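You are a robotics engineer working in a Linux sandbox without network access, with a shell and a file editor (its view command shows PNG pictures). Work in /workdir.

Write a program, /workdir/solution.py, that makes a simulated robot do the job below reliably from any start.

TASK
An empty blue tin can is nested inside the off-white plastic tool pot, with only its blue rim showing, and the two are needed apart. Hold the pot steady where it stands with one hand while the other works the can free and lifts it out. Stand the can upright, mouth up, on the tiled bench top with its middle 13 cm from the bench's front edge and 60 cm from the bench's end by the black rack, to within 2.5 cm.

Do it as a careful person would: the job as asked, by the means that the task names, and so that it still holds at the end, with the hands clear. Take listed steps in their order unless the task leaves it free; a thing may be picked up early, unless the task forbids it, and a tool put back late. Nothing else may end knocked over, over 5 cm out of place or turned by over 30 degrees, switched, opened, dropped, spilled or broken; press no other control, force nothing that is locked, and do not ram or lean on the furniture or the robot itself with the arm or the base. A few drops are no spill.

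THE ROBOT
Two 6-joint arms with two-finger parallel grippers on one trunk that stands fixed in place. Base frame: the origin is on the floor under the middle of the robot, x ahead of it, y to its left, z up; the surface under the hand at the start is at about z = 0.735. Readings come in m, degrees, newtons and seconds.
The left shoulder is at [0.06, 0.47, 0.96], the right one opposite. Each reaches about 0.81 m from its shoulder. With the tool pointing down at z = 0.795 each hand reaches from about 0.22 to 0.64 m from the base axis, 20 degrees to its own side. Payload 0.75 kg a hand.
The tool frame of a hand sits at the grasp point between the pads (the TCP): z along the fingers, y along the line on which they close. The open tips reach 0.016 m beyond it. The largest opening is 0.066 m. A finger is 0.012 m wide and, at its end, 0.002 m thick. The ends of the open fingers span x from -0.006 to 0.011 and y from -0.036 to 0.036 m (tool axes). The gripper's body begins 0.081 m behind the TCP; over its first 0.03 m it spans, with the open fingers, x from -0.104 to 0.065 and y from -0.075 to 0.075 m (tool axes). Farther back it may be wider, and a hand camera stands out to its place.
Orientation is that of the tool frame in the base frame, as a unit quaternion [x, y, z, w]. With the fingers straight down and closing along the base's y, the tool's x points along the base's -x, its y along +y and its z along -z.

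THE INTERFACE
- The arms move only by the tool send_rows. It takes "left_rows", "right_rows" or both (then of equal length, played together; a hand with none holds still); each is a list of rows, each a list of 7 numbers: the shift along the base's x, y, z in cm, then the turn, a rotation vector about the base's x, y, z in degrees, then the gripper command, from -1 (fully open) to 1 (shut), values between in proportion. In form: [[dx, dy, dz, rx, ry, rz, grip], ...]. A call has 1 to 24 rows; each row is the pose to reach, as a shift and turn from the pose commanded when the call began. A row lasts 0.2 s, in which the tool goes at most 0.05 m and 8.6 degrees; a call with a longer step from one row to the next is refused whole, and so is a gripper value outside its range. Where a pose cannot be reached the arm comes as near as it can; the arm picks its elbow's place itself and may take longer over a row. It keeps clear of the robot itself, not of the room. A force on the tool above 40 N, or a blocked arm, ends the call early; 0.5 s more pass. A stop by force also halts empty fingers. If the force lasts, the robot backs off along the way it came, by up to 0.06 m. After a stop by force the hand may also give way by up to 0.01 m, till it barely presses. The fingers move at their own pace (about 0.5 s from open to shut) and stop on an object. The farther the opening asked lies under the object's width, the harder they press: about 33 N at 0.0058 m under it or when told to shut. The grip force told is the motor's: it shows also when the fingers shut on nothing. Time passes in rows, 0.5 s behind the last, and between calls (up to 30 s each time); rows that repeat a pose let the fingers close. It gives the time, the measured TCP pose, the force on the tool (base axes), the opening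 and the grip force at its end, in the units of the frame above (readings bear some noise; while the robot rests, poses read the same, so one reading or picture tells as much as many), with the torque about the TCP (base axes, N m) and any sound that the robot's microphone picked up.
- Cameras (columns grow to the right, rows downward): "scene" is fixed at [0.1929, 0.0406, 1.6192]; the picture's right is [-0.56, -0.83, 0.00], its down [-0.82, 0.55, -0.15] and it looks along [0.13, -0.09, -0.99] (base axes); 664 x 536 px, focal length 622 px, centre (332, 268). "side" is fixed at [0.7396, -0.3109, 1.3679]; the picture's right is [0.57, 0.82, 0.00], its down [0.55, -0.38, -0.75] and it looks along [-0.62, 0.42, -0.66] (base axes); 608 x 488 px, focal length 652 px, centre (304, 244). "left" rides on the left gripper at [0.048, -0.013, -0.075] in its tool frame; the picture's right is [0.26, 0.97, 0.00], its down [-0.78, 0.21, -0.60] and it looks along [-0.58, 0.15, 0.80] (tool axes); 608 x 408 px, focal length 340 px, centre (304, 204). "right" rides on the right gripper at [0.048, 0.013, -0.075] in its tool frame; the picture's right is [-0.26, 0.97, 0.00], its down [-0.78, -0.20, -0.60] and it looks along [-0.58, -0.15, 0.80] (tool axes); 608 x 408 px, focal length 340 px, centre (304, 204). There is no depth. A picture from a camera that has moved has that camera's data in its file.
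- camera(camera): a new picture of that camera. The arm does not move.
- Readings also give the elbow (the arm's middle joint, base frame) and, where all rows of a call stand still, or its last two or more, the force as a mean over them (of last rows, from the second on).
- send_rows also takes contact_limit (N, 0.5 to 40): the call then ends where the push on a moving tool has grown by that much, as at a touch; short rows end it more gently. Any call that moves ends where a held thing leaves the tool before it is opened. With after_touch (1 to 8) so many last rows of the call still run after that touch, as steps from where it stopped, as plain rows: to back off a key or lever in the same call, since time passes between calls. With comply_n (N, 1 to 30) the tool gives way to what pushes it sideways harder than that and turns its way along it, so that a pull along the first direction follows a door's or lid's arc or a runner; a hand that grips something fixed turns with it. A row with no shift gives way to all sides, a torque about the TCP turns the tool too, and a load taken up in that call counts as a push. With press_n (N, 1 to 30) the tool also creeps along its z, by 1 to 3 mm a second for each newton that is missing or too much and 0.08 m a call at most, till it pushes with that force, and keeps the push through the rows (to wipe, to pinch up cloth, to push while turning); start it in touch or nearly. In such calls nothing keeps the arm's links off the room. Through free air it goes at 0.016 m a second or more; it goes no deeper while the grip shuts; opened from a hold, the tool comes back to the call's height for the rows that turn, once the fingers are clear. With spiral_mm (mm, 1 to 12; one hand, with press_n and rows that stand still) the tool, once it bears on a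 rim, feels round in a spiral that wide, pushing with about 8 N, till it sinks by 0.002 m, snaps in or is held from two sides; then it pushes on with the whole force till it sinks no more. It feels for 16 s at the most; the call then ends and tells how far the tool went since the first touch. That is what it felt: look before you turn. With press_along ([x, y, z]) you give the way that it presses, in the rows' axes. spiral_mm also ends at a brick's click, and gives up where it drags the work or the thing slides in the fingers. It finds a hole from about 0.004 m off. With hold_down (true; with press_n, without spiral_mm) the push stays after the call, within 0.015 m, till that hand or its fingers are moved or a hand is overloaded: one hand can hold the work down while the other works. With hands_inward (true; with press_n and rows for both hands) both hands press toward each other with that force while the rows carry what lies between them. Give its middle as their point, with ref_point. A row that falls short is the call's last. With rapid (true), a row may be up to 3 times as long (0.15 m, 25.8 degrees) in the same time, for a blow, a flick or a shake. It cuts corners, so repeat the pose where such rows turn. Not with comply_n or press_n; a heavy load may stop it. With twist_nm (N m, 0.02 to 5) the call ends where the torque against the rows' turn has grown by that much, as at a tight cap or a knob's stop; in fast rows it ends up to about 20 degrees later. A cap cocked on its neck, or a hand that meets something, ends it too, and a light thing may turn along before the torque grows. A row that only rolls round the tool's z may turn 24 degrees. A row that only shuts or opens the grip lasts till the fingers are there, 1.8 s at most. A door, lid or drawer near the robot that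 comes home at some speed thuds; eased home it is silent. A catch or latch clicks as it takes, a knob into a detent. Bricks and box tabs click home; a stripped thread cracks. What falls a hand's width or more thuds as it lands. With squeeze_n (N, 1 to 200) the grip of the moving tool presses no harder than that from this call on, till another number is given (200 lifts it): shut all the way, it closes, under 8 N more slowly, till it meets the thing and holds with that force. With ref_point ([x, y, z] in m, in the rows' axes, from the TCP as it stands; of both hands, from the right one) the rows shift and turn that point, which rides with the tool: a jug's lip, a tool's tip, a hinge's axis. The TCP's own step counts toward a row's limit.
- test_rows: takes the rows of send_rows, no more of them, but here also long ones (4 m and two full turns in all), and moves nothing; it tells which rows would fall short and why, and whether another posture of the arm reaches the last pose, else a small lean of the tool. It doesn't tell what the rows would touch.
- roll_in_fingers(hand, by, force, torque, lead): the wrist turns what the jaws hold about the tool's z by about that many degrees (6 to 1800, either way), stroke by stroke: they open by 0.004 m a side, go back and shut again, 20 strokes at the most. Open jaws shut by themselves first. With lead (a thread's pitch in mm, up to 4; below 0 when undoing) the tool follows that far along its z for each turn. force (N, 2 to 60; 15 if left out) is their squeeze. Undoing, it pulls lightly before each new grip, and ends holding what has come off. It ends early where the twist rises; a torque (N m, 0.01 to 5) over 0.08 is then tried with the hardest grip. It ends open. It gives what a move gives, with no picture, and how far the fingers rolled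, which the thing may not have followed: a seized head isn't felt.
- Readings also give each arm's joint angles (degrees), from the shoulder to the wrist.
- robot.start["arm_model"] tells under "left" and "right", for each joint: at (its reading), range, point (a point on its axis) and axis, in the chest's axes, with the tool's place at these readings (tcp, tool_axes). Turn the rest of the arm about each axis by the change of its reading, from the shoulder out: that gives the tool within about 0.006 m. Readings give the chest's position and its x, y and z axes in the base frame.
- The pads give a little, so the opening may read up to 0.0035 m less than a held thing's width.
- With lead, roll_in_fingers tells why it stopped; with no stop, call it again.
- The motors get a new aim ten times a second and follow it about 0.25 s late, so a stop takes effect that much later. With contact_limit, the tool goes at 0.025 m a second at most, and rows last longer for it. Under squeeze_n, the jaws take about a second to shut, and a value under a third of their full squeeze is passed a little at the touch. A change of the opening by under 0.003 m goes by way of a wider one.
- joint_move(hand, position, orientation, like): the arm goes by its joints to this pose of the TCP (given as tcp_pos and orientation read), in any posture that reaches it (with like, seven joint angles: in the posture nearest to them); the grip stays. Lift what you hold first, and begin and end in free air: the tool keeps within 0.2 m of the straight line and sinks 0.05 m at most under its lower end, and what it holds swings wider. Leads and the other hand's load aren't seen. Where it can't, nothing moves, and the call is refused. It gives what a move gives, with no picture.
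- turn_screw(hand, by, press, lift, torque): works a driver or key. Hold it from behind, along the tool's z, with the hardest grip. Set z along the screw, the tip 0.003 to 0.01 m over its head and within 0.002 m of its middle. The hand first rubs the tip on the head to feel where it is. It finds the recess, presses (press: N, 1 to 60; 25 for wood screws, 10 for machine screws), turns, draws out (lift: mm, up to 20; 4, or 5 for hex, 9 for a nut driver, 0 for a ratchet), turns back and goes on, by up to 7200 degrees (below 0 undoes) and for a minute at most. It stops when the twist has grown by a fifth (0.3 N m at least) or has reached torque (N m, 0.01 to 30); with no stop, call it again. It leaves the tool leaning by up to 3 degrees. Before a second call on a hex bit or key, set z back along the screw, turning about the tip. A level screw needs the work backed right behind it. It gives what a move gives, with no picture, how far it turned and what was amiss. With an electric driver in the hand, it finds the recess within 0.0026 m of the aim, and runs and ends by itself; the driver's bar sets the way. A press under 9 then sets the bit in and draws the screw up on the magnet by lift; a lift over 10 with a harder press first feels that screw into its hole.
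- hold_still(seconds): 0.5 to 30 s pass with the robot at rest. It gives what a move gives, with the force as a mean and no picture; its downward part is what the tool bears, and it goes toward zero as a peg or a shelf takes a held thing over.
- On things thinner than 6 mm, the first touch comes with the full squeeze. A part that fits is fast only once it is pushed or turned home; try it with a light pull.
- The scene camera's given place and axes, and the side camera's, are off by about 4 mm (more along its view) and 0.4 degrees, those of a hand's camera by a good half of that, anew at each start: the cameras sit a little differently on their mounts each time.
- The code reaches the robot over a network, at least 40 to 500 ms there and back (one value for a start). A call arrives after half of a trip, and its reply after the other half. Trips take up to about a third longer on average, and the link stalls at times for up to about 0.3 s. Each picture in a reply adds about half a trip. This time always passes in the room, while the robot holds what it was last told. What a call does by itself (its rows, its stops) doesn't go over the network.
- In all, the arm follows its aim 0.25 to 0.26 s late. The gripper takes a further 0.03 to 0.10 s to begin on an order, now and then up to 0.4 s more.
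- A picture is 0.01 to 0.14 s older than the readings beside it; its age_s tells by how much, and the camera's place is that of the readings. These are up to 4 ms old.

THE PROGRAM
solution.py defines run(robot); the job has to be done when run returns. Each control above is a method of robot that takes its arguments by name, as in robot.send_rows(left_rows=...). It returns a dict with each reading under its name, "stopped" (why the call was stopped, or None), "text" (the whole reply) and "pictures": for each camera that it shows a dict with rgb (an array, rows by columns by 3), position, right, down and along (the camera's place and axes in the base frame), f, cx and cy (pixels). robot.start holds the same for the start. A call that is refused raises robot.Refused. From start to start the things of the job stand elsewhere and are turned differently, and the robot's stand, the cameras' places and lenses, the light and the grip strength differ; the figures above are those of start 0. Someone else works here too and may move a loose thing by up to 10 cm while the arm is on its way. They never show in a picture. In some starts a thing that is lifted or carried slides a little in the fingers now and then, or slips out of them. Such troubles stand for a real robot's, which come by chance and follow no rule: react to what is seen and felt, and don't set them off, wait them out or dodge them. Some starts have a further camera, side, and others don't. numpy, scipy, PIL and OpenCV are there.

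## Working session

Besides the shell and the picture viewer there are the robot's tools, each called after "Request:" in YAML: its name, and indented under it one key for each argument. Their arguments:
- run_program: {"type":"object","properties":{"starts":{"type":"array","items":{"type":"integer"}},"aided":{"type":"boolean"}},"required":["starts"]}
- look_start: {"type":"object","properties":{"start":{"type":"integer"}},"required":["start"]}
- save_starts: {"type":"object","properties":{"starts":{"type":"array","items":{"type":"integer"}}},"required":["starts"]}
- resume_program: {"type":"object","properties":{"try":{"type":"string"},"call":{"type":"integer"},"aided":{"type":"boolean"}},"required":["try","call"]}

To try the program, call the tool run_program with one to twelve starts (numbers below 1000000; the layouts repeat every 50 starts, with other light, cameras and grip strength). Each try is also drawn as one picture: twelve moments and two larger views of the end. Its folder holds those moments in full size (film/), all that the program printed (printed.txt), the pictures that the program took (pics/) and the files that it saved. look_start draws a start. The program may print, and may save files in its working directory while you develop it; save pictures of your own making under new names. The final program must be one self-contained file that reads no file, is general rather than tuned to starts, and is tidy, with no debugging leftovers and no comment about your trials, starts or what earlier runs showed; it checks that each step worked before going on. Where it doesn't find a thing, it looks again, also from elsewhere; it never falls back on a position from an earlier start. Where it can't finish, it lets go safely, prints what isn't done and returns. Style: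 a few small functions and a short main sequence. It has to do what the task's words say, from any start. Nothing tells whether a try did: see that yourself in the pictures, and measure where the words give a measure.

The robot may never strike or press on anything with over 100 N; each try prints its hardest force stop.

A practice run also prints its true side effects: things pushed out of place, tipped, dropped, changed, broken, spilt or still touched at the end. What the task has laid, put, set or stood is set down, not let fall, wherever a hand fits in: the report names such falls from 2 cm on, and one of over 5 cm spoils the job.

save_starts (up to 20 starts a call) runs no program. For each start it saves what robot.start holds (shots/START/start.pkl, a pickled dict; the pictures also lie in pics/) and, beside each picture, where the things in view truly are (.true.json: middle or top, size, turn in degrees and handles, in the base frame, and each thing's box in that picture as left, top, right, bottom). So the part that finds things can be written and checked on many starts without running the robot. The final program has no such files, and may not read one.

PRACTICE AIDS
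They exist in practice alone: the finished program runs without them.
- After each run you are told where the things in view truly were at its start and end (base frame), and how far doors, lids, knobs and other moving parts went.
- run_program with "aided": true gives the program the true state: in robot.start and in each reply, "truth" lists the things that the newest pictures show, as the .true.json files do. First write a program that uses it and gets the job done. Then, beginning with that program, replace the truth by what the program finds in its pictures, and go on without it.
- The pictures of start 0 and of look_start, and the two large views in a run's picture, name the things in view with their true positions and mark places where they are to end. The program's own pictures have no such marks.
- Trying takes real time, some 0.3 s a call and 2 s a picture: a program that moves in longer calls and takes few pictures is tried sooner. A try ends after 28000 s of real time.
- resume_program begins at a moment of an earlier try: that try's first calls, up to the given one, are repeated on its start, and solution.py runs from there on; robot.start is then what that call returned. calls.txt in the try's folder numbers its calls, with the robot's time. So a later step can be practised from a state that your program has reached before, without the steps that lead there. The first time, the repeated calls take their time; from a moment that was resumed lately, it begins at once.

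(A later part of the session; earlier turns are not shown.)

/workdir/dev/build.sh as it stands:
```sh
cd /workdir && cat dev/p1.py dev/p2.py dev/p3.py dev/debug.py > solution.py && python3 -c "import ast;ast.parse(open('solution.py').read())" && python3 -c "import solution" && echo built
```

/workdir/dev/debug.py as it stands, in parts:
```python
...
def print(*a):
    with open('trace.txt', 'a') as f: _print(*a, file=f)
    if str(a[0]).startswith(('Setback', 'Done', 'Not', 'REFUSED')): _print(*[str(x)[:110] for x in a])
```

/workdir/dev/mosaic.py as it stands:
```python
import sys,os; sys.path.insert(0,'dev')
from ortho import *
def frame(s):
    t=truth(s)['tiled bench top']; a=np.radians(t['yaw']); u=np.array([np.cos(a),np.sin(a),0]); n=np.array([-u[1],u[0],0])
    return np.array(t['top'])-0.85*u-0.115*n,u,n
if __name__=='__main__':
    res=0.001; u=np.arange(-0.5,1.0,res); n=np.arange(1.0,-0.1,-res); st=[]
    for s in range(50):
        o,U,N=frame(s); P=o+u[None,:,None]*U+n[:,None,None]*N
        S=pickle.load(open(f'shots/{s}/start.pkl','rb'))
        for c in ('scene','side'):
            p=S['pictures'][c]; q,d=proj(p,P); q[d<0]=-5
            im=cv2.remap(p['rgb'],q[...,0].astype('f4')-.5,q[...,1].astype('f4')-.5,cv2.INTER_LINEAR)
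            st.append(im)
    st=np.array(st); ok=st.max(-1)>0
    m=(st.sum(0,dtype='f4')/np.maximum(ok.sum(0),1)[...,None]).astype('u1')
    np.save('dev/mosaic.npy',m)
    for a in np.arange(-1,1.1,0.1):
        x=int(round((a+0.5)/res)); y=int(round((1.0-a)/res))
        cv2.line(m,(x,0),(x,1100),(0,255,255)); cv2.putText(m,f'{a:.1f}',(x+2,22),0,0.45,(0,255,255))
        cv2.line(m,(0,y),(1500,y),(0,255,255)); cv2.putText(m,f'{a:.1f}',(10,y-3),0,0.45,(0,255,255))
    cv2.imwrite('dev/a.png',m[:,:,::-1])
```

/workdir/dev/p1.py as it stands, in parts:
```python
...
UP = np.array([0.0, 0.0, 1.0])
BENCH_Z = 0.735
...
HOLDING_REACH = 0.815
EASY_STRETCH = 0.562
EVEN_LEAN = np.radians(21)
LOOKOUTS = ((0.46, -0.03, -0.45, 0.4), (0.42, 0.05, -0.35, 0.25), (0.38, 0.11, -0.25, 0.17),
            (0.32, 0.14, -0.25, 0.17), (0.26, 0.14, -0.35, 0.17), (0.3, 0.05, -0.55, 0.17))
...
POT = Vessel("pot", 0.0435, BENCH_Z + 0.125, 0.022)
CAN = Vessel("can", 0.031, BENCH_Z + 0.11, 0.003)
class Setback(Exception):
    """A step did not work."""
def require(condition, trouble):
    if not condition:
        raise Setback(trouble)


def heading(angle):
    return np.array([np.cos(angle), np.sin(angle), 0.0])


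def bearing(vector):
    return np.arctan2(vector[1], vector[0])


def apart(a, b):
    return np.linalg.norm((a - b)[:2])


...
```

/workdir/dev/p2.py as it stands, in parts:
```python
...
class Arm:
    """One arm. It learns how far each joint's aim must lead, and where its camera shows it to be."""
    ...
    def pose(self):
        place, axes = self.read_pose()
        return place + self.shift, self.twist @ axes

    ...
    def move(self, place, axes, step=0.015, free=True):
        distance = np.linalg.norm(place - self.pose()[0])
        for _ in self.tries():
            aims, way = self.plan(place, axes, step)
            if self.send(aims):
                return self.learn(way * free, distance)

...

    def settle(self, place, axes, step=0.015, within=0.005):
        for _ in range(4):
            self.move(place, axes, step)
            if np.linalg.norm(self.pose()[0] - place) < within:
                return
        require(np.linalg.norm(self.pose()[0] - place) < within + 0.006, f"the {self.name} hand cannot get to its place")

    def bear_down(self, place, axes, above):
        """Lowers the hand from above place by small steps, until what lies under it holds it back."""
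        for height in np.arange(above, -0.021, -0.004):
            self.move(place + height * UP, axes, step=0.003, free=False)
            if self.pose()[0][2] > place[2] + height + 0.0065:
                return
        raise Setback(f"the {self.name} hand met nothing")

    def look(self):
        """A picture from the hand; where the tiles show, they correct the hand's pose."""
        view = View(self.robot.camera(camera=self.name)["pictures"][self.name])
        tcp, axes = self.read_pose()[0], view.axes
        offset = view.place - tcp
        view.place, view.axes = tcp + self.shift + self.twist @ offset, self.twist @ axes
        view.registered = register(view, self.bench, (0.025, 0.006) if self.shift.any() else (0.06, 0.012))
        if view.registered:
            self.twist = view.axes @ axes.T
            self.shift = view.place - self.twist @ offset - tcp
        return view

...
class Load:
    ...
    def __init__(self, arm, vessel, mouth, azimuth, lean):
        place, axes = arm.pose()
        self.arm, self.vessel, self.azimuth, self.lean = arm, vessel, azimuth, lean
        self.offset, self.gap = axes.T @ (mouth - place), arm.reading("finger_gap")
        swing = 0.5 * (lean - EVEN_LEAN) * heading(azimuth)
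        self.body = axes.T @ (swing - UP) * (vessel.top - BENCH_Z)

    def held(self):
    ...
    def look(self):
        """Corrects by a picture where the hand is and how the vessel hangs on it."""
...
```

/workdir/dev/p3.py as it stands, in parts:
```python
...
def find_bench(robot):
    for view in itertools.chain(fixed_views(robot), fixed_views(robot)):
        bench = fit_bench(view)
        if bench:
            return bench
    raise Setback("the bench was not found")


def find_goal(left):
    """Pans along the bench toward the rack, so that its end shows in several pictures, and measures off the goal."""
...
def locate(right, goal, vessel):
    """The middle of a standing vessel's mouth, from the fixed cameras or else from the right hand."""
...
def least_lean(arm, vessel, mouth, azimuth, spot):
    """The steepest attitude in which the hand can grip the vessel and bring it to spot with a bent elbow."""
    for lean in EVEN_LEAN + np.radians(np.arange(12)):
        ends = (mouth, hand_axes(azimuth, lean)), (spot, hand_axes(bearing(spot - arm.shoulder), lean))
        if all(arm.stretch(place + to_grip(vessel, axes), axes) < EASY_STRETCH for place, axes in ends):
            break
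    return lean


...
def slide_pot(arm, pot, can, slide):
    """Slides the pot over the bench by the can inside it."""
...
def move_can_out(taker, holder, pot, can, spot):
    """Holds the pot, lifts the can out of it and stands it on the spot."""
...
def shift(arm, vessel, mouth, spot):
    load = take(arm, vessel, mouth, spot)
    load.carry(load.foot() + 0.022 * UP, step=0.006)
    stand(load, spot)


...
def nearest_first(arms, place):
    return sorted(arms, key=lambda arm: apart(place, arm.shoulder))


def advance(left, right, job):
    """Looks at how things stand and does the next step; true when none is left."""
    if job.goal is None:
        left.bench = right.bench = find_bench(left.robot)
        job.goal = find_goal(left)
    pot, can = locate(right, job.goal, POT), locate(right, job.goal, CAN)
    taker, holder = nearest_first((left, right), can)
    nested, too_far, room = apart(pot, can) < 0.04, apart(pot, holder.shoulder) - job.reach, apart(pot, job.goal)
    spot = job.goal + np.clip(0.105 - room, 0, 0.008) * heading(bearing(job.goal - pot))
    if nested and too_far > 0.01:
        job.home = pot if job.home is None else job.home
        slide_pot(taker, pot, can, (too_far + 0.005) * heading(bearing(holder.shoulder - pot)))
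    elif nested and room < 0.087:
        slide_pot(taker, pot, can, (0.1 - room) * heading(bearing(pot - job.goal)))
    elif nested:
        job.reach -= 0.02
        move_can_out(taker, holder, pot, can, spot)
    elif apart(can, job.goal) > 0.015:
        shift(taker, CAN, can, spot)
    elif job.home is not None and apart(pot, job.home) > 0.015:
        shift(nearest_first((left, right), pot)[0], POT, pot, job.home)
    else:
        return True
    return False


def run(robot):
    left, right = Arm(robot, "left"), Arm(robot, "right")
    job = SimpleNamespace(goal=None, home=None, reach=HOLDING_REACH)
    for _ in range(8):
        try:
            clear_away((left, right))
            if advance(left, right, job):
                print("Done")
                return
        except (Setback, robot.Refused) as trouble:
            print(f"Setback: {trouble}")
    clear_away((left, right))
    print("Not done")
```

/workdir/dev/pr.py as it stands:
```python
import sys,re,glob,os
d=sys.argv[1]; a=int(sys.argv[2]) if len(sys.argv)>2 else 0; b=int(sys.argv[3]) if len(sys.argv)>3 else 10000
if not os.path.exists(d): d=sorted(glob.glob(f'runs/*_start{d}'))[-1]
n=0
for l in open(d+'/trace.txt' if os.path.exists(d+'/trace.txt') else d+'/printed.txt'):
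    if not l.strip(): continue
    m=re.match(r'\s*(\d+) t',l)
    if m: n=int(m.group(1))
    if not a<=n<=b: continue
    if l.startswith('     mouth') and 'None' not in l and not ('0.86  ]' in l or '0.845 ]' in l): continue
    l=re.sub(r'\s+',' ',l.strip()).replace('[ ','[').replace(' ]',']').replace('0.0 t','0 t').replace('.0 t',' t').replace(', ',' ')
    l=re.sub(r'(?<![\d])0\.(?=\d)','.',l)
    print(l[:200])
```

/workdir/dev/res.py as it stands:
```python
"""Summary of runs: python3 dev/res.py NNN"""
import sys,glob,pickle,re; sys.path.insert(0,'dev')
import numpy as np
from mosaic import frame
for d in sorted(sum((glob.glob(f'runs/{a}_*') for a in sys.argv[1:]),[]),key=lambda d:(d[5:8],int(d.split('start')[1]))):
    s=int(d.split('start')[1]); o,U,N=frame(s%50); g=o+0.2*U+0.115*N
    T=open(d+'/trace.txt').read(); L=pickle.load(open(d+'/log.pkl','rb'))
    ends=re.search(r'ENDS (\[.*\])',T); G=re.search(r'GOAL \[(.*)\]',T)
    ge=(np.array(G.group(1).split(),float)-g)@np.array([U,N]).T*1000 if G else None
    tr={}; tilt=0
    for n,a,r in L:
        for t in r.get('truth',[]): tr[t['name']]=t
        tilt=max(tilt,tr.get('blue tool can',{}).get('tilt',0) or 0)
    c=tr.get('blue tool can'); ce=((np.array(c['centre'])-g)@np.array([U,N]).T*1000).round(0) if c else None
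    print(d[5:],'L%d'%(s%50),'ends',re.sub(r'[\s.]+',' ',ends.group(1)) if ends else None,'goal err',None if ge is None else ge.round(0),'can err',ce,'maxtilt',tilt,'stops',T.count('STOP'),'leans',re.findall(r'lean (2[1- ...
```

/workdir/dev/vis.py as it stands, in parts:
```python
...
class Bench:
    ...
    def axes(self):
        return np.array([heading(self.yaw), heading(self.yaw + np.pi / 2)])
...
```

Request:
run_program:
  starts: [102,106,108,109,111,112,125,129,139,144,146,130]
  aided: true

```text
start 102: the program ran to its end; ended at 123 s after 69 calls; force stops 0; side effects: none; picture: runs/019_start102/film.png
truly, at the start (base frame, m): white tool pot middle [0.523, -0.184, 0.798], turned -45.0 degrees; blue tool can middle [0.527, -0.187, 0.794], turned -45.0 degrees; tiled bench top top [0.778, -0.424, 0.735], turned -45.0 degrees; green carrier bag middle [0.545, 0.173, 0.762]; brown scrap board middle [0.545, 0.205, 0.746], turned -70.0 degrees
truly, at the end (base frame, m): white tool pot middle [0.524, -0.185, 0.798], turned -43.0 degrees; blue tool can middle [0.322, 0.047, 0.79], turned -31.0 degrees; tiled bench top top [0.778, -0.424, 0.735], turned -45.0 degrees; white woven sack middle [0.585, 0.564, 0.846], turned -45.0 degrees
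truly, parts that move: long nose pliers handle turns from 0 (shut) to 32 (open) degrees: 0 at the start, 0 to 0 on the way, 0 at the end; black clip jaw turns from 0 (shut) to 28 (open) degrees: -0 at the start, -0 to -0 on the way, -0 at the end
Done

start 106: the program ran to its end; ended at 235 s after 124 calls; force stops 0; side effects: none; picture: runs/019_start106/film.png
truly, at the start (base frame, m): white tool pot middle [0.602, -0.192, 0.798], turned -45.0 degrees; blue tool can middle [0.606, -0.196, 0.794], turned -45.0 degrees; tiled bench top top [0.813, -0.389, 0.735], turned -45.0 degrees; green carrier bag middle [0.581, 0.209, 0.762]; brown scrap board middle [0.58, 0.24, 0.746], turned -70.0 degrees; yellow scrap board middle [0.651, 0.195, 0.758], turned -13.0 degrees; key scrap board middle [0.651, 0.163, 0.746], turned -35.0 degrees
truly, at the end (base frame, m): white tool pot middle [0.599, -0.192, 0.798], turned -42.0 degrees; blue tool can middle [0.361, 0.081, 0.79], turned -33.0 degrees; tiled bench top top [0.813, -0.389, 0.735], turned -45.0 degrees; white woven sack middle [0.621, 0.6, 0.846], turned -45.0 degrees
truly, parts that move: black clip jaw turns from 0 (shut) to 28 (open) degrees: -0 at the start, -0 to -0 on the way, -0 at the end; long nose pliers handle turns from 0 (shut) to 32 (open) degrees: 0 at the start, 0 to 0 on the way, 0 at the end
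Done

start 108: the program ran to its end; ended at 114 s after 66 calls; force stops 0; side effects: none; picture: runs/019_start108/film.png
truly, at the start (base frame, m): white tool pot middle [0.525, -0.012, 0.798], turned -45.0 degrees; blue tool can middle [0.529, -0.016, 0.794], turned -45.0 degrees; tiled bench top top [0.813, -0.389, 0.735], turned -45.0 degrees; green carrier bag middle [0.581, 0.209, 0.762]; brown scrap board middle [0.58, 0.24, 0.746], turned -70.0 degrees; yellow scrap board middle [0.651, 0.195, 0.758], turned -13.0 degrees
truly, at the end (base frame, m): white tool pot middle [0.526, -0.017, 0.798], turned -47.0 degrees; blue tool can middle [0.36, 0.066, 0.79], turned -41.0 degrees
truly, parts that move: cooker more key slides from 0 (shut) to 1 (open) mm: -0 at the start, -0 to -0 on the way, -0 at the end; cooker lock key slides from 0 (shut) to 1 (open) mm: -0 at the start, -0 to -0 on the way, -0 at the end; cooker soup key slides from 0 (shut) to 1 (open) mm: -0 at the start, -0 to -0 on the way, -0 at the end; cooker fry key slides from 0 (shut) to 1 (open) mm: -0 at the start, -0 to -0 on the way, -0 at the end; long nose pliers handle turns from 0 (shut) to 32 (open) degrees: 0 at the start, 0 to 0 on the way, 0 at the end; cooker power key slides from 0 (shut) to 2 (open) mm: -0 at the start, -0 to -0 on the way, -0 at the end
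Done

start 109: the program ran to its end; ended at 233 s after 126 calls; force stops 0; side effects: none; picture: runs/019_start109/film.png
truly, at the start (base frame, m): white tool pot middle [0.634, -0.224, 0.798], turned -45.0 degrees; blue tool can middle [0.638, -0.228, 0.794], turned -45.0 degrees; tiled bench top top [0.849, -0.424, 0.735], turned -45.0 degrees; green carrier bag middle [0.616, 0.173, 0.762]; brown scrap board middle [0.615, 0.205, 0.746], turned -70.0 degrees; key scrap board middle [0.686, 0.127, 0.746], turned -35.0 degrees; yellow scrap board middle [0.686, 0.16, 0.758], turned -13.0 degrees
truly, at the end (base frame, m): white tool pot middle [0.638, -0.221, 0.798], turned -44.0 degrees; blue tool can middle [0.392, 0.044, 0.79], turned -34.0 degrees; white woven sack middle [0.656, 0.564, 0.846], turned -45.0 degrees
truly, parts that move: long nose pliers handle turns from 0 (shut) to 32 (open) degrees: 0 at the start, 0 to 0 on the way, 0 at the end
Done

start 111: the program ran to its end; ended at 273 s after 142 calls; force stops 0; side effects: none; picture: runs/019_start111/film.png
truly, at the start (base frame, m): white tool pot middle [0.537, -0.198, 0.798], turned -45.0 degrees; blue tool can middle [0.541, -0.202, 0.794], turned -45.0 degrees; tiled bench top top [0.778, -0.424, 0.735], turned -45.0 degrees; green carrier bag middle [0.545, 0.173, 0.762]; brown scrap board middle [0.545, 0.205, 0.746], turned -70.0 degrees; yellow scrap board middle [0.615, 0.16, 0.758], turned -13.0 degrees; key scrap board middle [0.615, 0.127, 0.746], turned -35.0 degrees
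truly, at the end (base frame, m): white tool pot middle [0.545, -0.191, 0.798], turned -44.0 degrees; blue tool can middle [0.32, 0.043, 0.79], turned -32.0 degrees; tiled bench top top [0.778, -0.424, 0.735], turned -45.0 degrees; white woven sack middle [0.585, 0.564, 0.846], turned -45.0 degrees
truly, parts that move: long nose pliers handle turns from 0 (shut) to 32 (open) degrees: 0 at the start, 0 to 0 on the way, 0 at the end; red clip jaw turns from 0 (shut) to 28 (open) degrees: -0 at the start, -0 to -0 on the way, -0 at the end; black clip jaw turns from 0 (shut) to 28 (open) degrees: -0 at the start, -0 to -0 on the way, -0 at the end
Setback: the left hand cannot get to its place
Done

start 112: the program ran to its end; ended at 111 s after 64 calls; force stops 0; side effects: none; picture: runs/019_start112/film.png
truly, at the start (base frame, m): white tool pot middle [0.41, -0.071, 0.798], turned -45.0 degrees; blue tool can middle [0.414, -0.074, 0.794], turned -45.0 degrees; tiled bench top top [0.778, -0.424, 0.735], turned -45.0 degrees; green carrier bag middle [0.545, 0.173, 0.762]; brown scrap board middle [0.545, 0.205, 0.746], turned -70.0 degrees; yellow scrap board middle [0.615, 0.16, 0.758], turned -13.0 degrees; key scrap board middle [0.615, 0.127, 0.746], turned -35.0 degrees; stored circuit board middle [0.674, 0.33, 0.755], turned -48.0 degrees; stored circuit board middle [0.712, 0.359, 0.818], turned -42.0 degrees; stored circuit board middle [0.764, 0.243, 0.754], turned -45.0 degrees
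truly, at the end (base frame, m): white tool pot middle [0.411, -0.072, 0.798], turned -44.0 degrees; blue tool can middle [0.317, 0.04, 0.79], turned -45.0 degrees; white woven sack middle [0.585, 0.564, 0.846], turned -45.0 degrees
Done

start 125: the program ran to its end; ended at 122 s after 66 calls; force stops 0; side effects: none; picture: runs/019_start125/film.png
truly, at the start (base frame, m): white tool pot middle [0.433, -0.023, 0.798], turned -45.0 degrees; blue tool can middle [0.437, -0.027, 0.794], turned -45.0 degrees; tiled bench top top [0.813, -0.389, 0.735], turned -45.0 degrees; green carrier bag middle [0.58, 0.209, 0.762]; brown scrap board middle [0.58, 0.241, 0.746], turned -70.0 degrees; yellow scrap board middle [0.651, 0.195, 0.758], turned -13.0 degrees; key scrap board middle [0.65, 0.163, 0.746], turned -35.0 degrees
truly, at the end (base frame, m): white tool pot middle [0.435, -0.027, 0.798], turned -44.0 degrees; blue tool can middle [0.353, 0.076, 0.79], turned -49.0 degrees; white woven sack middle [0.62, 0.6, 0.846], turned -45.0 degrees
Done

start 129: the program ran to its end; ended at 137 s after 73 calls; force stops 4, the hardest at 40 N; side effects: none; picture: runs/019_start129/film.png
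truly, at the start (base frame, m): white tool pot middle [0.57, -0.038, 0.798], turned -45.0 degrees; blue tool can middle [0.573, -0.042, 0.794], turned -45.0 degrees; tiled bench top top [0.884, -0.389, 0.735], turned -45.0 degrees; green carrier bag middle [0.651, 0.209, 0.762]; brown scrap board middle [0.651, 0.24, 0.746], turned -70.0 degrees
truly, at the end (base frame, m): white tool pot middle [0.563, -0.047, 0.798], turned -40.0 degrees; blue tool can middle [0.418, 0.069, 0.79], turned -44.0 degrees
truly, parts that move: long nose pliers handle turns from 0 (shut) to 32 (open) degrees: 0 at the start, 0 to 0 on the way, 0 at the end
Done

start 139: the program ran to its end; ended at 130 s after 65 calls; force stops 0; side effects: none; picture: runs/019_start139/film.png
truly, at the start (base frame, m): white tool pot middle [0.505, 0.038, 0.798], turned -45.0 degrees; blue tool can middle [0.508, 0.035, 0.794], turned -45.0 degrees; tiled bench top top [0.813, -0.318, 0.735], turned -45.0 degrees; green carrier bag middle [0.581, 0.279, 0.762]; brown scrap board middle [0.58, 0.311, 0.746], turned -70.0 degrees; yellow scrap board middle [0.651, 0.266, 0.758], turned -13.0 degrees; key scrap board middle [0.651, 0.233, 0.746], turned -35.0 degrees
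truly, at the end (base frame, m): white tool pot middle [0.507, 0.04, 0.798], turned -46.0 degrees; blue tool can middle [0.355, 0.137, 0.79], turned -27.0 degrees; white woven sack middle [0.621, 0.67, 0.846], turned -45.0 degrees
Done

start 144: the program ran to its end; ended at 218 s after 122 calls; force stops 0; side effects: none; picture: runs/019_start144/film.png
truly, at the start (base frame, m): white tool pot middle [0.649, -0.168, 0.798], turned -45.0 degrees; blue tool can middle [0.653, -0.172, 0.794], turned -45.0 degrees; tiled bench top top [0.849, -0.353, 0.735], turned -45.0 degrees
truly, at the end (base frame, m): white tool pot middle [0.643, -0.174, 0.798], turned -41.0 degrees; blue tool can middle [0.388, 0.099, 0.79], turned -39.0 degrees; tiled bench top top [0.849, -0.353, 0.735], turned -45.0 degrees; white woven sack middle [0.656, 0.635, 0.846], turned -45.0 degrees
truly, parts that move: red clip jaw turns from 0 (shut) to 28 (open) degrees: -0 at the start, -0 to -0 on the way, -0 at the end; long nose pliers handle turns from 0 (shut) to 32 (open) degrees: 0 at the start, 0 to 0 on the way, 0 at the end
Done

start 146: the program ran to its end; ended at 121 s after 64 calls; force stops 0; side effects: none; picture: runs/019_start146/film.png
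truly, at the start (base frame, m): white tool pot middle [0.312, -0.08, 0.798], turned -90.0 degrees; blue tool can middle [0.312, -0.085, 0.794], turned -90.0 degrees; tiled bench top top [0.4, -0.55, 0.735], turned -90.0 degrees; green carrier bag middle [0.658, 0.037, 0.762]; brown scrap board middle [0.68, 0.06, 0.746], turned -115.0 degrees
truly, at the end (base frame, m): white tool pot middle [0.312, -0.081, 0.798], turned -90.0 degrees; blue tool can middle [0.397, 0.094, 0.79], turned -101.0 degrees; tiled bench top top [0.4, -0.55, 0.735], turned -90.0 degrees; power strip switch middle [0.599, -0.63, 0.765], turned to 12.0 degrees (shut -12.0, open 12.0)
truly, parts that move: power strip switch turns from -12 (shut) to 12 (open) degrees: 12 at the start, 12 to 12 on the way, 12 at the end
Done

start 130: the program ran to its end; ended at 124 s after 64 calls; force stops 0; side effects: none; picture: runs/019_start130/film.png
truly, at the start (base frame, m): white tool pot middle [0.401, -0.061, 0.798], turned -45.0 degrees; blue tool can middle [0.404, -0.065, 0.794], turned -45.0 degrees; tiled bench top top [0.778, -0.424, 0.735], turned -45.0 degrees; green carrier bag middle [0.545, 0.173, 0.762]; brown scrap board middle [0.545, 0.205, 0.746], turned -70.0 degrees; yellow scrap board middle [0.615, 0.16, 0.758], turned -13.0 degrees; key scrap board middle [0.615, 0.127, 0.746], turned -35.0 degrees; stored circuit board middle [0.674, 0.33, 0.755], turned -48.0 degrees; stored circuit board middle [0.712, 0.359, 0.818], turned -42.0 degrees; stored circuit board middle [0.764, 0.243, 0.754], turned -45.0 degrees; stored circuit board middle [0.801, 0.276, 0.816], turned -39.0 degrees
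truly, at the end (base frame, m): white tool pot middle [0.401, -0.063, 0.798], turned -43.0 degrees; blue tool can middle [0.322, 0.045, 0.79], turned -50.0 degrees; white woven sack middle [0.585, 0.565, 0.846], turned -45.0 degrees
Done
```

```bash
cd /workdir; cat > dev/q.sh <<'E'
# compact trace: sh dev/q.sh start from to
python3 dev/pr.py $1 $2 $3 | grep -v "^mouth" | sed 's/y-[0-9]* //g; s/\] \[[-0-9. ]*\] F/] F/' | cut -c1-150
E
python3 dev/res.py 019 | sed 's/ends \[[^]]*\] //'; sh dev/q.sh 129 36 56; sh dev/q.sh 111 19 34
```

```text
019_start102 L2 goal err [2. 6.] can err [-5. 11.] maxtilt 9 stops 0 leans ['21'] held None [-2. 1.5 -0.1]
019_start106 L6 goal err [ 6. -2.] can err [-2. 13.] maxtilt 7 stops 0 leans ['21', '21', '21'] held [-2. 0.2 0.9] None [-1.9 -0.1 -0.6] None None
019_start108 L8 goal err [-0. -2.] can err [8. 1.] maxtilt 7 stops 0 leans ['32'] held [2.3 2.5 0.9] [-0.2 0.2 1. ]
019_start109 L9 goal err [-0. -4.] can err [-4.  8.] maxtilt 8 stops 0 leans ['24', '21', '24'] held None None [ 3.2 -1.2 2.1] None [ 1.3 -0.9 1.2]
019_start111 L11 goal err [7. 1.] can err [-4.  6.] maxtilt 7 stops 0 leans ['21', '21', '21'] held [-1.4 1.3 1.5] None [-1.8 2.2 0.3] None [0.3 3.4 2.3]
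019_start112 L12 goal err [7. 3.] can err [-4.  2.] maxtilt 6 stops 0 leans ['21'] held [1.4 0.2 0.6] [0.1 2.3 2.4]
019_start125 L25 goal err [0. 0.] can err [-4.  4.] maxtilt 9 stops 0 leans ['21'] held None [4.1 0.5 0.9]
019_start129 L29 goal err [15. -3.] can err [-3. -6.] maxtilt 10 stops 4 leans ['32'] held None [-2.4 1.9 3.5]
019_start130 L30 goal err [2. 9.] can err [-4.  9.] maxtilt 6 stops 0 leans ['21'] held None None
019_start139 L39 goal err [ 8. -1.] can err [ 4. -2.] maxtilt 8 stops 0 leans ['26'] held [ 4.2 -0.6 0.7] [ 1.8 -1.9 2.2]
019_start144 L44 goal err [ 4. -5.] can err [ 4. -6.] maxtilt 6 stops 0 leans ['32', '32', '32'] held [0.2 0.5 0.3] [0.5 1.3 0.8] [ 0.2 -0.6 2.9] None None
019_start146 L46 goal err [8. 6.] can err [ 6. -3.] maxtilt 4 stops 0 leans ['32'] held [-0.7 3.1 1. ] [-0.5 0.5 2.3]
36 t60 R set_gap .005 at [.5879 -.0439 .9041] F [6.4 3.4 4.] gap .0051 | pot [.571 -.04 .798] t0; can [.574 -.044 .794] t0;
37 t62 R move [.5873 -.0466 .8716] err [.5 -.5 -.7] F [3.7 4. 5.7] gap .0051 | pot [.571 -.04 .798] t0; can [.574 -.044 .794] t0;
38 t64 R move [.5873 -.0466 .8446] err [.7 -1.4 2.4] F [3. 3. 4.7] gap .0051 | pot [.571 -.04 .798] t0; can [.574 -.044 .794] t0;
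39 t70 R set_gap .066 at [.5876 -.0454 .8479] F [3.4 2.4 7.4] gap .032 | pot [.571 -.041 .798] t0; can [.571 -.039 .794] t0;
40 t70 R look True q 1.00 24621 twist [-1.4 .9 -1.2] shift [9.6 -11.5 -2.]
held None
41 t73 R move [.5809 -.0511 .8636] err [-.9 -2.6 -8.4] F [28. 20.4 -7.] gap .0398 | pot [.568 -.044 .798] t0; can [.567 -.042 .796] t2;
42 t74 R move [.5809 -.0511 .8636] err [-2.4 -1.3 -5.5] F [4.7 4.4 -10.9] gap .0398 | pot [.568 -.044 .798] t0; can [.566 -.042 .799] t1;
STOP stopped in row 7 (right hand): the force on the tool passed its limit at 40 N (the reading [35.7 49.2 0. 55.9 20.4 44.7 144.6] .0398
STOP stopped in row 7 (right hand): the force on the tool passed its limit at 40 N (the reading [35.6 48.7 0. 56.7 19.8 45.5 145.] .0398
STOP stopped in row 10 (right hand): the force on the tool passed its limit at 40 N (the readin [35.6 48.3 0. 56.8 19.6 46. 145.8] .0398
STOP stopped in row 10 (right hand): the force on the tool passed its limit at 40 N (the readin [35.5 48.1 0. 56.5 19.5 46.5 145.9] .0398
47 t86 R move [.5764 -.0584 .9218] err [-.6 -1.9 -12.6] F [7.6 5.4 -10.] gap .0398 | pot [.563 -.047 .798] t0; can [.565 -.047 .85] t5;
48 t88 R move [.5764 -.0584 .9218] err [-.5 -1.3 -3.] F [15.3 9.8 -7.6] gap .0398 | pot [.563 -.047 .798] t0; can [.566 -.046 .86] t5;
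49 t91 R move [.5703 -.0682 1.0007] err [-2.5 -.6 -1.5] F [10.7 7.5 -6.1] gap .0398 | pot [.563 -.047 .798] t0; can [.561 -.052 .94] t10;
50 t93 L move [.5346 -.0266 .8793] err [-9.8 -12.5 3.7] F [3.7 -7.1 -9.5] gap .0 | pot [.563 -.047 .798] t0; can [.561 -.052 .941] t10;
51 t96 L move [.4874 .0011 .9518] err [-7.5 -12.4 7.5] F [11.2 -12.7 -5.9] gap .0 | pot [.563 -.047 .798] t0; can [.561 -.052 .942] t10;
52 t97 L set_gap .066 at [.4794 -.0107 .9592] F [11.3 -12.1 -5.9] gap .0655 | pot [.563 -.047 .798] t0; can [.561 -.052 .943] t10;
53 t100 L jump [.3401 .47 1.0901] err [-1.1 -.1 -1.2] q [.3 -14.9 0. 100.4 -.2 94.6 89.7] lean 0
54 t104 R move [.4823 .0087 1.002] err [-2.5 -1.4 -.6] F [-16.1 -20. -8.9] gap .0402 | pot [.563 -.047 .798] t0; can [.472 .018 .943] t5;
55 t108 R move [.4854 .0131 .8827] err [-1.6 -4.1 -13.6] F [2.7 1.6 4.] gap .0402 | pot [.563 -.047 .798] t0; can [.472 .017 .811] t1;
56 t110 R move [.4854 .0131 .8827] err [.7 .8 -4.2] F [1. -1.1 -11.5] gap .0402 | pot [.563 -.047 .798] t0; can [.475 .023 .82] t2;
19 t34 L jump [.4778 -.1476 .9804] err [.8 2.9 7.7] q [61. 52.3 0. 42.3 -44. 29.4 -129.8] lean 65
20 t34 L look True q .96 29239 twist [2.1 -3.4 -1.2] shift [-3.3 -16.6 -.1]
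20 t34 L find pot [.5411 -.2004 .8581] score .99 moved [-0. -.9 -1.9]
21 t38 L move [.501 -.1675 .9135] err [0. 2.2 -8.] F [-12.5 25.8 5.9] gap .066 | pot [.537 -.198 .798] t0; can [.541 -.202 .794] t0;
22 t40 L move [.501 -.1675 .9135] err [.9 2.6 -5.3] F [-13.1 25.9 3.4] gap .066 | pot [.537 -.198 .798] t0; can [.541 -.202 .794] t0;
23 t41 L move [.501 -.1675 .9135] err [1.8 1.8 -1.3] F [6.7 -13.5 -1.8] gap .066 | pot [.537 -.198 .798] t0; can [.541 -.202 .794] t0;
24 t41 L look True q .99 26547 twist [2.1 -3.2 -1.6] shift [-2.3 -14.7 -.2]
24 t41 L find pot [.5412 -.1987 .8597] score .99 moved [.1 1.6 1.5]
25 t45 L move [.5011 -.1659 .8921] err [-.1 1.2 -7.1] F [3.5 -8.3 4.] gap .066 | pot [.537 -.198 .798] t0; can [.541 -.202 .794] t0;
26 t46 L move [.5011 -.1659 .8921] err [-.8 -.3 -5.8] F [-5.9 16.2 1.] gap .066 | pot [.537 -.198 .798] t0; can [.541 -.202 .794] t0;
27 t48 L move [.5011 -.1659 .8921] err [-.5 .2 -7.8] F [10.6 -23.6 -7.5] gap .066 | pot [.537 -.198 .798] t0; can [.541 -.202 .794] t0;
28 t49 L move [.5011 -.1659 .8921] err [.5 .7 -4.1] F [-3. 8.5 -4.9] gap .066 | pot [.537 -.198 .798] t0; can [.541 -.202 .794] t0;
29 t49 L look True q .99 24804 twist [2.1 -2.3 -2.2] shift [-1.1 -15.1 2.8]
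29 t49 L find pot [.5422 -.1992 .8619] score .99 moved [1. -.5 2.2]
30 t52 L set_gap .0 at [.503 -.1664 .8927] F [13.4 -27.7 -9.4] gap .0 | pot [.537 -.198 .798] t0; can [.541 -.202 .794] t0;
31 t53 L move [.5021 -.1664 .8803] err [2.4 .1 5.6] F [2.3 -6.1 3.3] gap .0 | pot [.537 -.198 .798] t0; can [.541 -.202 .794] t0;
32 t55 L move [.5021 -.1664 .8803] err [-1.1 .1 -4.4] F [-7.9 17.6 5.2] gap .0 | pot [.537 -.198 .798] t0; can [.541 -.202 .794] t0;
33 t56 L move [.5021 -.1664 .8803] err [-1. 1.4 -5.4] F [12. -27.5 -11.7] gap .0 | pot [.537 -.198 .798] t0; can [.541 -.202 .794] t0;
34 t58 L move [.5021 -.1664 .8803] err [.7 -2.4 11.] F [-3.4 10.1 -2.2] gap .0 | pot [.537 -.198 .798] t0; can [.541 -.202 .794] t0;
Setback: the left hand cannot get to its place
```

```bash
cd /workdir; python3 - <<'E'
def rep(s,a,b):
    assert s.count(a)==1,(s.count(a),a); return s.replace(a,b)
s=open('dev/p1.py').read()
s=rep(s,"EVEN_LEAN = np.radians(21)\n","HANGING_SLANT = 0.06\n")
open('dev/p1.py','w').write(s)
s=open('dev/p2.py').read()
s=rep(s,'''        swing = 0.5 * (lean - EVEN_LEAN) * heading(azimuth)
        self.body = axes.T @ (swing - UP) * (vessel.top - BENCH_Z)
''','''        self.body = axes.T @ (HANGING_SLANT * heading(azimuth) - UP) * (vessel.top - BENCH_Z)
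''')
a=s.index('    def settle('); b=s.index('    def look(self):\n        """A picture from the hand')
s=s[:a]+'''    def settle(self, place, axes, step=0.015, within=0.005):
        """Moves and corrects until the hand is at its place; an error in height counts half."""
        for _ in range(4):
            self.move(place, axes, step)
            error = np.linalg.norm((self.pose()[0] - place) * [1, 1, 0.5])
            if error < within:
                return
        require(error < within + 0.005, f"the {self.name} hand cannot get to its place")

    def bear_down(self, place, axes, above):
        """Lowers the hand from above place by small steps, until what lies under it holds it back."""
        height = np.inf
        for aim in place + np.outer(np.arange(above, -0.025, -0.004), UP):
            self.move(aim, axes, step=0.003, free=False)
            before, height = height, self.pose()[0][2]
            if height > aim[2] + 0.0065 and height > before - 0.002:
                return
        raise Setback(f"the {self.name} hand met nothing")

'''+s[b:]
open('dev/p2.py','w').write(s)
s=open('dev/p3.py').read()
s=rep(s,"EVEN_LEAN + np.radians(np.arange(12))","np.radians(np.arange(20, 33))")
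a=s.index('def advance(')
s=s[:a]+'''def advance(left, right, job):
    """Looks at how things stand and does the next step; job.undone names it, or is None when none is left."""
    if job.goal is None:
        left.bench = right.bench = find_bench(left.robot)
        job.goal = find_goal(left)
    pot, can = locate(right, job.goal, POT), locate(right, job.goal, CAN)
    taker, holder = nearest_first((left, right), can)
    too_far, room = apart(pot, holder.shoulder) - job.reach, apart(pot, job.goal)
    spot = job.goal + np.clip(0.105 - room, 0, 0.008) * heading(bearing(job.goal - pot))
    if apart(pot, can) < 0.04:
        job.undone = "the can has not been stood at its place outside the pot"
        if too_far > 0.01:
            job.home = pot if job.home is None else job.home
            slide_pot(taker, pot, can, (too_far + 0.005) * heading(bearing(holder.shoulder - pot)))
        elif room < 0.087:
            slide_pot(taker, pot, can, (0.1 - room) * heading(bearing(pot - job.goal)))
        else:
            job.reach -= 0.02
            move_can_out(taker, holder, pot, can, spot)
    elif apart(can, job.goal) > 0.015:
        job.undone = "the can is out of the pot, but not at its place"
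        shift(taker, CAN, can, spot)
    elif job.home is not None and apart(pot, job.home) > 0.015:
        job.undone = "the pot is not back where it stood"
        shift(nearest_first((left, right), pot)[0], POT, pot, job.home)
    else:
        job.undone = None


def attempt(robot, step, *arguments):
    try:
        step(*arguments)
    except (Setback, robot.Refused) as trouble:
        print(f"Setback: {trouble}")
        return False
    return True


def run(robot):
    arms = Arm(robot, "left"), Arm(robot, "right")
    job = SimpleNamespace(goal=None, home=None, reach=HOLDING_REACH, undone="the can is still in the pot")
    for _ in range(8):
        if job.undone and attempt(robot, clear_away, arms):
            attempt(robot, advance, *arms, job)
    attempt(robot, clear_away, arms)
    print(f"Not done: {job.undone}." if job.undone else "Done: the can stands at its place, apart from the pot.")
'''
open('dev/p3.py','w').write(s)
s=open('dev/debug.py').read()
s=s.replace("[str(x)[:110] for x in a]","[str(x)[:110] if not str(x).startswith('Done') else 'Done' for x in a]")
open('dev/debug.py','w').write(s)
E
sh dev/build.sh
```

```text
built
```

Request:
run_program:
  starts: [203,204,205,207,210,213,214,215,216,217,218,220]
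  aided: true

```text
start 203: the program ran to its end; ended at 125 s after 67 calls; force stops 0; side effects: none; picture: runs/020_start203/film.png
truly, at the start (base frame, m): white tool pot middle [0.613, -0.132, 0.798], turned -45.0 degrees; blue tool can middle [0.617, -0.136, 0.794], turned -45.0 degrees; tiled bench top top [0.849, -0.354, 0.735], turned -45.0 degrees; green carrier bag middle [0.616, 0.244, 0.762]; brown scrap board middle [0.615, 0.276, 0.746], turned -70.0 degrees
truly, at the end (base frame, m): white tool pot middle [0.614, -0.133, 0.798], turned -44.0 degrees; blue tool can middle [0.388, 0.107, 0.79], turned -36.0 degrees; tiled bench top top [0.849, -0.354, 0.735], turned -45.0 degrees
truly, parts that move: long nose pliers handle turns from 0 (shut) to 32 (open) degrees: 0 at the start, 0 to 0 on the way, 0 at the end
Done

start 204: the program ran to its end; ended at 116 s after 65 calls; force stops 0; side effects: none; picture: runs/020_start204/film.png
truly, at the start (base frame, m): white tool pot middle [0.593, -0.112, 0.798], turned -45.0 degrees; blue tool can middle [0.597, -0.116, 0.794], turned -45.0 degrees; tiled bench top top [0.849, -0.354, 0.735], turned -45.0 degrees; green carrier bag middle [0.616, 0.244, 0.762]; brown scrap board middle [0.615, 0.276, 0.746], turned -70.0 degrees
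truly, at the end (base frame, m): white tool pot middle [0.595, -0.114, 0.798], turned -44.0 degrees; blue tool can middle [0.389, 0.107, 0.79], turned -37.0 degrees; white woven sack middle [0.656, 0.635, 0.846], turned -45.0 degrees
truly, parts that move: long nose pliers handle turns from 0 (shut) to 32 (open) degrees: 0 at the start, 0 to 0 on the way, 0 at the end; red clip jaw turns from 0 (shut) to 28 (open) degrees: -0 at the start, -0 to -0 on the way, -0 at the end; black clip jaw turns from 0 (shut) to 28 (open) degrees: -0 at the start, -0 to -0 on the way, -0 at the end
Done

start 205: the program ran to its end; ended at 126 s after 64 calls; force stops 0; side effects: none; picture: runs/020_start205/film.png
truly, at the start (base frame, m): white tool pot middle [0.474, -0.064, 0.798], turned -45.0 degrees; blue tool can middle [0.477, -0.067, 0.794], turned -45.0 degrees; tiled bench top top [0.778, -0.424, 0.735], turned -45.0 degrees; green carrier bag middle [0.545, 0.173, 0.762]; brown scrap board middle [0.545, 0.205, 0.746], turned -70.0 degrees; yellow scrap board middle [0.615, 0.16, 0.758], turned -13.0 degrees; key scrap board middle [0.615, 0.127, 0.746], turned -35.0 degrees; cooker less key middle [0.692, 0.326, 0.895], slid to -0.0 (shut 0.0, open 0.001)
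truly, at the end (base frame, m): white tool pot middle [0.475, -0.065, 0.798], turned -44.0 degrees; blue tool can middle [0.318, 0.035, 0.79], turned -42.0 degrees
truly, parts that move: cooker less key slides from 0 (shut) to 1 (open) mm: -0 at the start, -0 to -0 on the way, -0 at the end; long nose pliers handle turns from 0 (shut) to 32 (open) degrees: 0 at the start, 0 to 0 on the way, 0 at the end
Done

start 207: the program ran to its end; ended at 126 s after 64 calls; force stops 0; side effects: none; picture: runs/020_start207/film.png
truly, at the start (base frame, m): white tool pot middle [0.608, -0.127, 0.798], turned -45.0 degrees; blue tool can middle [0.612, -0.131, 0.794], turned -45.0 degrees; tiled bench top top [0.849, -0.353, 0.735], turned -45.0 degrees; green carrier bag middle [0.616, 0.244, 0.762]; brown scrap board middle [0.615, 0.276, 0.746], turned -70.0 degrees
truly, at the end (base frame, m): white tool pot middle [0.609, -0.127, 0.798], turned -45.0 degrees; blue tool can middle [0.39, 0.107, 0.79], turned -36.0 degrees; tiled bench top top [0.849, -0.353, 0.735], turned -45.0 degrees; white woven sack middle [0.656, 0.635, 0.846], turned -45.0 degrees
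truly, parts that move: long nose pliers handle turns from 0 (shut) to 32 (open) degrees: 0 at the start, 0 to 0 on the way, 0 at the end
Done

start 210: the program ran to its end; ended at 214 s after 118 calls; force stops 0; side effects: none; picture: runs/020_start210/film.png
truly, at the start (base frame, m): white tool pot middle [0.621, -0.21, 0.798], turned -45.0 degrees; blue tool can middle [0.624, -0.214, 0.794], turned -45.0 degrees; tiled bench top top [0.849, -0.424, 0.735], turned -45.0 degrees; green carrier bag middle [0.616, 0.173, 0.762]; brown scrap board middle [0.615, 0.205, 0.746], turned -70.0 degrees; yellow scrap board middle [0.686, 0.16, 0.758], turned -13.0 degrees; key scrap board middle [0.686, 0.128, 0.746], turned -35.0 degrees
truly, at the end (base frame, m): white tool pot middle [0.61, -0.219, 0.798], turned -44.0 degrees; blue tool can middle [0.393, 0.041, 0.79], turned -35.0 degrees; tiled bench top top [0.849, -0.424, 0.735], turned -45.0 degrees; white woven sack middle [0.656, 0.565, 0.846], turned -45.0 degrees
truly, parts that move: long nose pliers handle turns from 0 (shut) to 32 (open) degrees: 0 at the start, 0 to 0 on the way, 0 at the end
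Done

start 213: the program ran to its end; ended at 128 s after 67 calls; force stops 0; side effects: none; picture: runs/020_start213/film.png
truly, at the start (base frame, m): white tool pot middle [0.464, -0.074, 0.798], turned -45.0 degrees; blue tool can middle [0.467, -0.077, 0.794], turned -45.0 degrees; tiled bench top top [0.849, -0.354, 0.735], turned -45.0 degrees; green carrier bag middle [0.616, 0.244, 0.762]; brown scrap board middle [0.615, 0.276, 0.746], turned -70.0 degrees
truly, at the end (base frame, m): white tool pot middle [0.464, -0.073, 0.798], turned -45.0 degrees; blue tool can middle [0.394, 0.117, 0.79], turned -48.0 degrees
Done

start 214: the program ran to its end; ended at 127 s after 63 calls; force stops 0; side effects: none; picture: runs/020_start214/film.png
truly, at the start (base frame, m): white tool pot middle [0.454, -0.115, 0.798], turned -45.0 degrees; blue tool can middle [0.457, -0.118, 0.794], turned -45.0 degrees; tiled bench top top [0.742, -0.389, 0.735], turned -45.0 degrees; green carrier bag middle [0.51, 0.209, 0.762]; brown scrap board middle [0.509, 0.24, 0.746], turned -70.0 degrees; yellow scrap board middle [0.58, 0.195, 0.758], turned -13.0 degrees; key scrap board middle [0.58, 0.163, 0.746], turned -35.0 degrees; cooker less key middle [0.657, 0.361, 0.895], slid to -0.0 (shut 0.0, open 0.001); cooker rice key middle [0.691, 0.327, 0.895], slid to -0.0 (shut 0.0, open 0.001); cooker fry key middle [0.71, 0.332, 0.894], slid to -0.0 (shut 0.0, open 0.001)
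truly, at the end (base frame, m): white tool pot middle [0.457, -0.117, 0.798], turned -45.0 degrees; blue tool can middle [0.282, 0.069, 0.79], turned -37.0 degrees; tiled bench top top [0.742, -0.389, 0.735], turned -45.0 degrees; cooker less key middle [0.657, 0.361, 0.895], slid to -0.0 (shut 0.0, open 0.001); cooker rice key middle [0.691, 0.327, 0.895], slid to -0.0 (shut 0.0, open 0.001); stored circuit board middle [0.677, 0.394, 0.818], turned -42.0 degrees; cooker fry key middle [0.71, 0.332, 0.894], slid to -0.0 (shut 0.0, open 0.001)
truly, parts that move: cooker less key slides from 0 (shut) to 1 (open) mm: -0 at the start, -0 to -0 on the way, -0 at the end; cooker rice key slides from 0 (shut) to 1 (open) mm: -0 at the start, -0 to -0 on the way, -0 at the end; cooker fry key slides from 0 (shut) to 1 (open) mm: -0 at the start, -0 to -0 on the way, -0 at the end; cooker power key slides from 0 (shut) to 2 (open) mm: -0 at the start, -0 to -0 on the way, -0 at the end; long nose pliers handle turns from 0 (shut) to 32 (open) degrees: 0 at the start, 0 to 0 on the way, 0 at the end
Done

start 215: the program ran to its end; ended at 130 s after 65 calls; force stops 0; side effects: none; picture: runs/020_start215/film.png
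truly, at the start (base frame, m): white tool pot middle [0.566, -0.156, 0.798], turned -45.0 degrees; blue tool can middle [0.57, -0.16, 0.794], turned -45.0 degrees; tiled bench top top [0.813, -0.389, 0.735], turned -45.0 degrees; green carrier bag middle [0.581, 0.209, 0.762]; brown scrap board middle [0.58, 0.24, 0.746], turned -70.0 degrees; key scrap board middle [0.651, 0.163, 0.746], turned -35.0 degrees; yellow scrap board middle [0.651, 0.195, 0.758], turned -13.0 degrees
truly, at the end (base frame, m): white tool pot middle [0.568, -0.158, 0.798], turned -43.0 degrees; blue tool can middle [0.356, 0.07, 0.79], turned -29.0 degrees; tiled bench top top [0.813, -0.389, 0.735], turned -45.0 degrees; white woven sack middle [0.621, 0.6, 0.846], turned -45.0 degrees
truly, parts that move: long nose pliers handle turns from 0 (shut) to 32 (open) degrees: 0 at the start, 0 to 0 on the way, 0 at the end
Done

start 216: the program ran to its end; ended at 118 s after 62 calls; force stops 0; side effects: none; picture: runs/020_start216/film.png
truly, at the start (base frame, m): white tool pot middle [0.533, -0.194, 0.798], turned -45.0 degrees; blue tool can middle [0.537, -0.197, 0.794], turned -45.0 degrees; tiled bench top top [0.778, -0.424, 0.735], turned -45.0 degrees; green carrier bag middle [0.545, 0.173, 0.762]; brown scrap board middle [0.545, 0.205, 0.746], turned -70.0 degrees
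truly, at the end (base frame, m): white tool pot middle [0.533, -0.194, 0.798], turned -45.0 degrees; blue tool can middle [0.315, 0.042, 0.79], turned -26.0 degrees; white woven sack middle [0.585, 0.564, 0.846], turned -45.0 degrees
Done

start 217: the program ran to its end; ended at 117 s after 64 calls; force stops 0; side effects: none; picture: runs/020_start217/film.png
truly, at the start (base frame, m): white tool pot middle [0.484, -0.073, 0.798], turned -45.0 degrees; blue tool can middle [0.487, -0.077, 0.794], turned -45.0 degrees; tiled bench top top [0.778, -0.353, 0.735], turned -45.0 degrees; green carrier bag middle [0.545, 0.244, 0.762]; brown scrap board middle [0.545, 0.276, 0.746], turned -70.0 degrees; yellow scrap board middle [0.615, 0.231, 0.758], turned -13.0 degrees; key scrap board middle [0.615, 0.198, 0.746], turned -35.0 degrees; stored circuit board middle [0.674, 0.401, 0.755], turned -48.0 degrees; stored circuit board middle [0.712, 0.43, 0.818], turned -42.0 degrees
truly, at the end (base frame, m): white tool pot middle [0.486, -0.076, 0.798], turned -43.0 degrees; blue tool can middle [0.322, 0.108, 0.79], turned -37.0 degrees; tiled bench top top [0.778, -0.353, 0.735], turned -45.0 degrees; white woven sack middle [0.585, 0.635, 0.846], turned -45.0 degrees; brown scrap board middle [0.545, 0.276, 0.746], turned -70.0 degrees
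truly, parts that move: long nose pliers handle turns from 0 (shut) to 32 (open) degrees: 0 at the start, 0 to 0 on the way, 0 at the end
Done

start 218: the program ran to its end; ended at 126 s after 65 calls; force stops 0; side effects: none; picture: runs/020_start218/film.png
truly, at the start (base frame, m): white tool pot middle [0.522, -0.016, 0.798], turned -45.0 degrees; blue tool can middle [0.525, -0.019, 0.794], turned -45.0 degrees; tiled bench top top [0.813, -0.389, 0.735], turned -45.0 degrees; green carrier bag middle [0.581, 0.209, 0.762]; brown scrap board middle [0.58, 0.24, 0.746], turned -70.0 degrees; yellow scrap board middle [0.651, 0.195, 0.758], turned -13.0 degrees; key scrap board middle [0.651, 0.163, 0.746], turned -35.0 degrees; stored circuit board middle [0.709, 0.366, 0.755], turned -48.0 degrees
truly, at the end (base frame, m): white tool pot middle [0.525, -0.018, 0.798], turned -42.0 degrees; blue tool can middle [0.354, 0.066, 0.79], turned -41.0 degrees; white woven sack middle [0.621, 0.6, 0.846], turned -45.0 degrees
truly, parts that move: long nose pliers handle turns from 0 (shut) to 32 (open) degrees: 0 at the start, 0 to 0 on the way, 0 at the end
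Done

start 220: the program ran to its end; ended at 141 s after 63 calls; force stops 0; side effects: none; picture: runs/020_start220/film.png
truly, at the start (base frame, m): white tool pot middle [0.45, -0.04, 0.798], turned -45.0 degrees; blue tool can middle [0.454, -0.044, 0.794], turned -45.0 degrees; tiled bench top top [0.813, -0.389, 0.735], turned -45.0 degrees; green carrier bag middle [0.581, 0.209, 0.762]; brown scrap board middle [0.58, 0.24, 0.746], turned -70.0 degrees; yellow scrap board middle [0.651, 0.195, 0.758], turned -13.0 degrees; key scrap board middle [0.651, 0.163, 0.746], turned -35.0 degrees; stored circuit board middle [0.709, 0.366, 0.755], turned -48.0 degrees; stored circuit board middle [0.748, 0.394, 0.818], turned -42.0 degrees; stored circuit board middle [0.799, 0.279, 0.754], turned -45.0 degrees; green box lid middle [0.808, 0.379, 0.797], turned -45.0 degrees; stored circuit board middle [0.837, 0.311, 0.816], turned -39.0 degrees; white woven sack middle [0.621, 0.6, 0.846], turned -45.0 degrees; clear storage box middle [0.822, 0.386, 0.825], turned -43.0 degrees; induction cooker middle [0.837, 0.408, 0.873], turned -45.0 degrees; shallow storage box middle [0.808, 0.379, 0.766], turned -45.0 degrees
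truly, at the end (base frame, m): white tool pot middle [0.453, -0.044, 0.798], turned -44.0 degrees; blue tool can middle [0.35, 0.063, 0.79], turned -44.0 degrees; white woven sack middle [0.621, 0.6, 0.846], turned -45.0 degrees
Done
```

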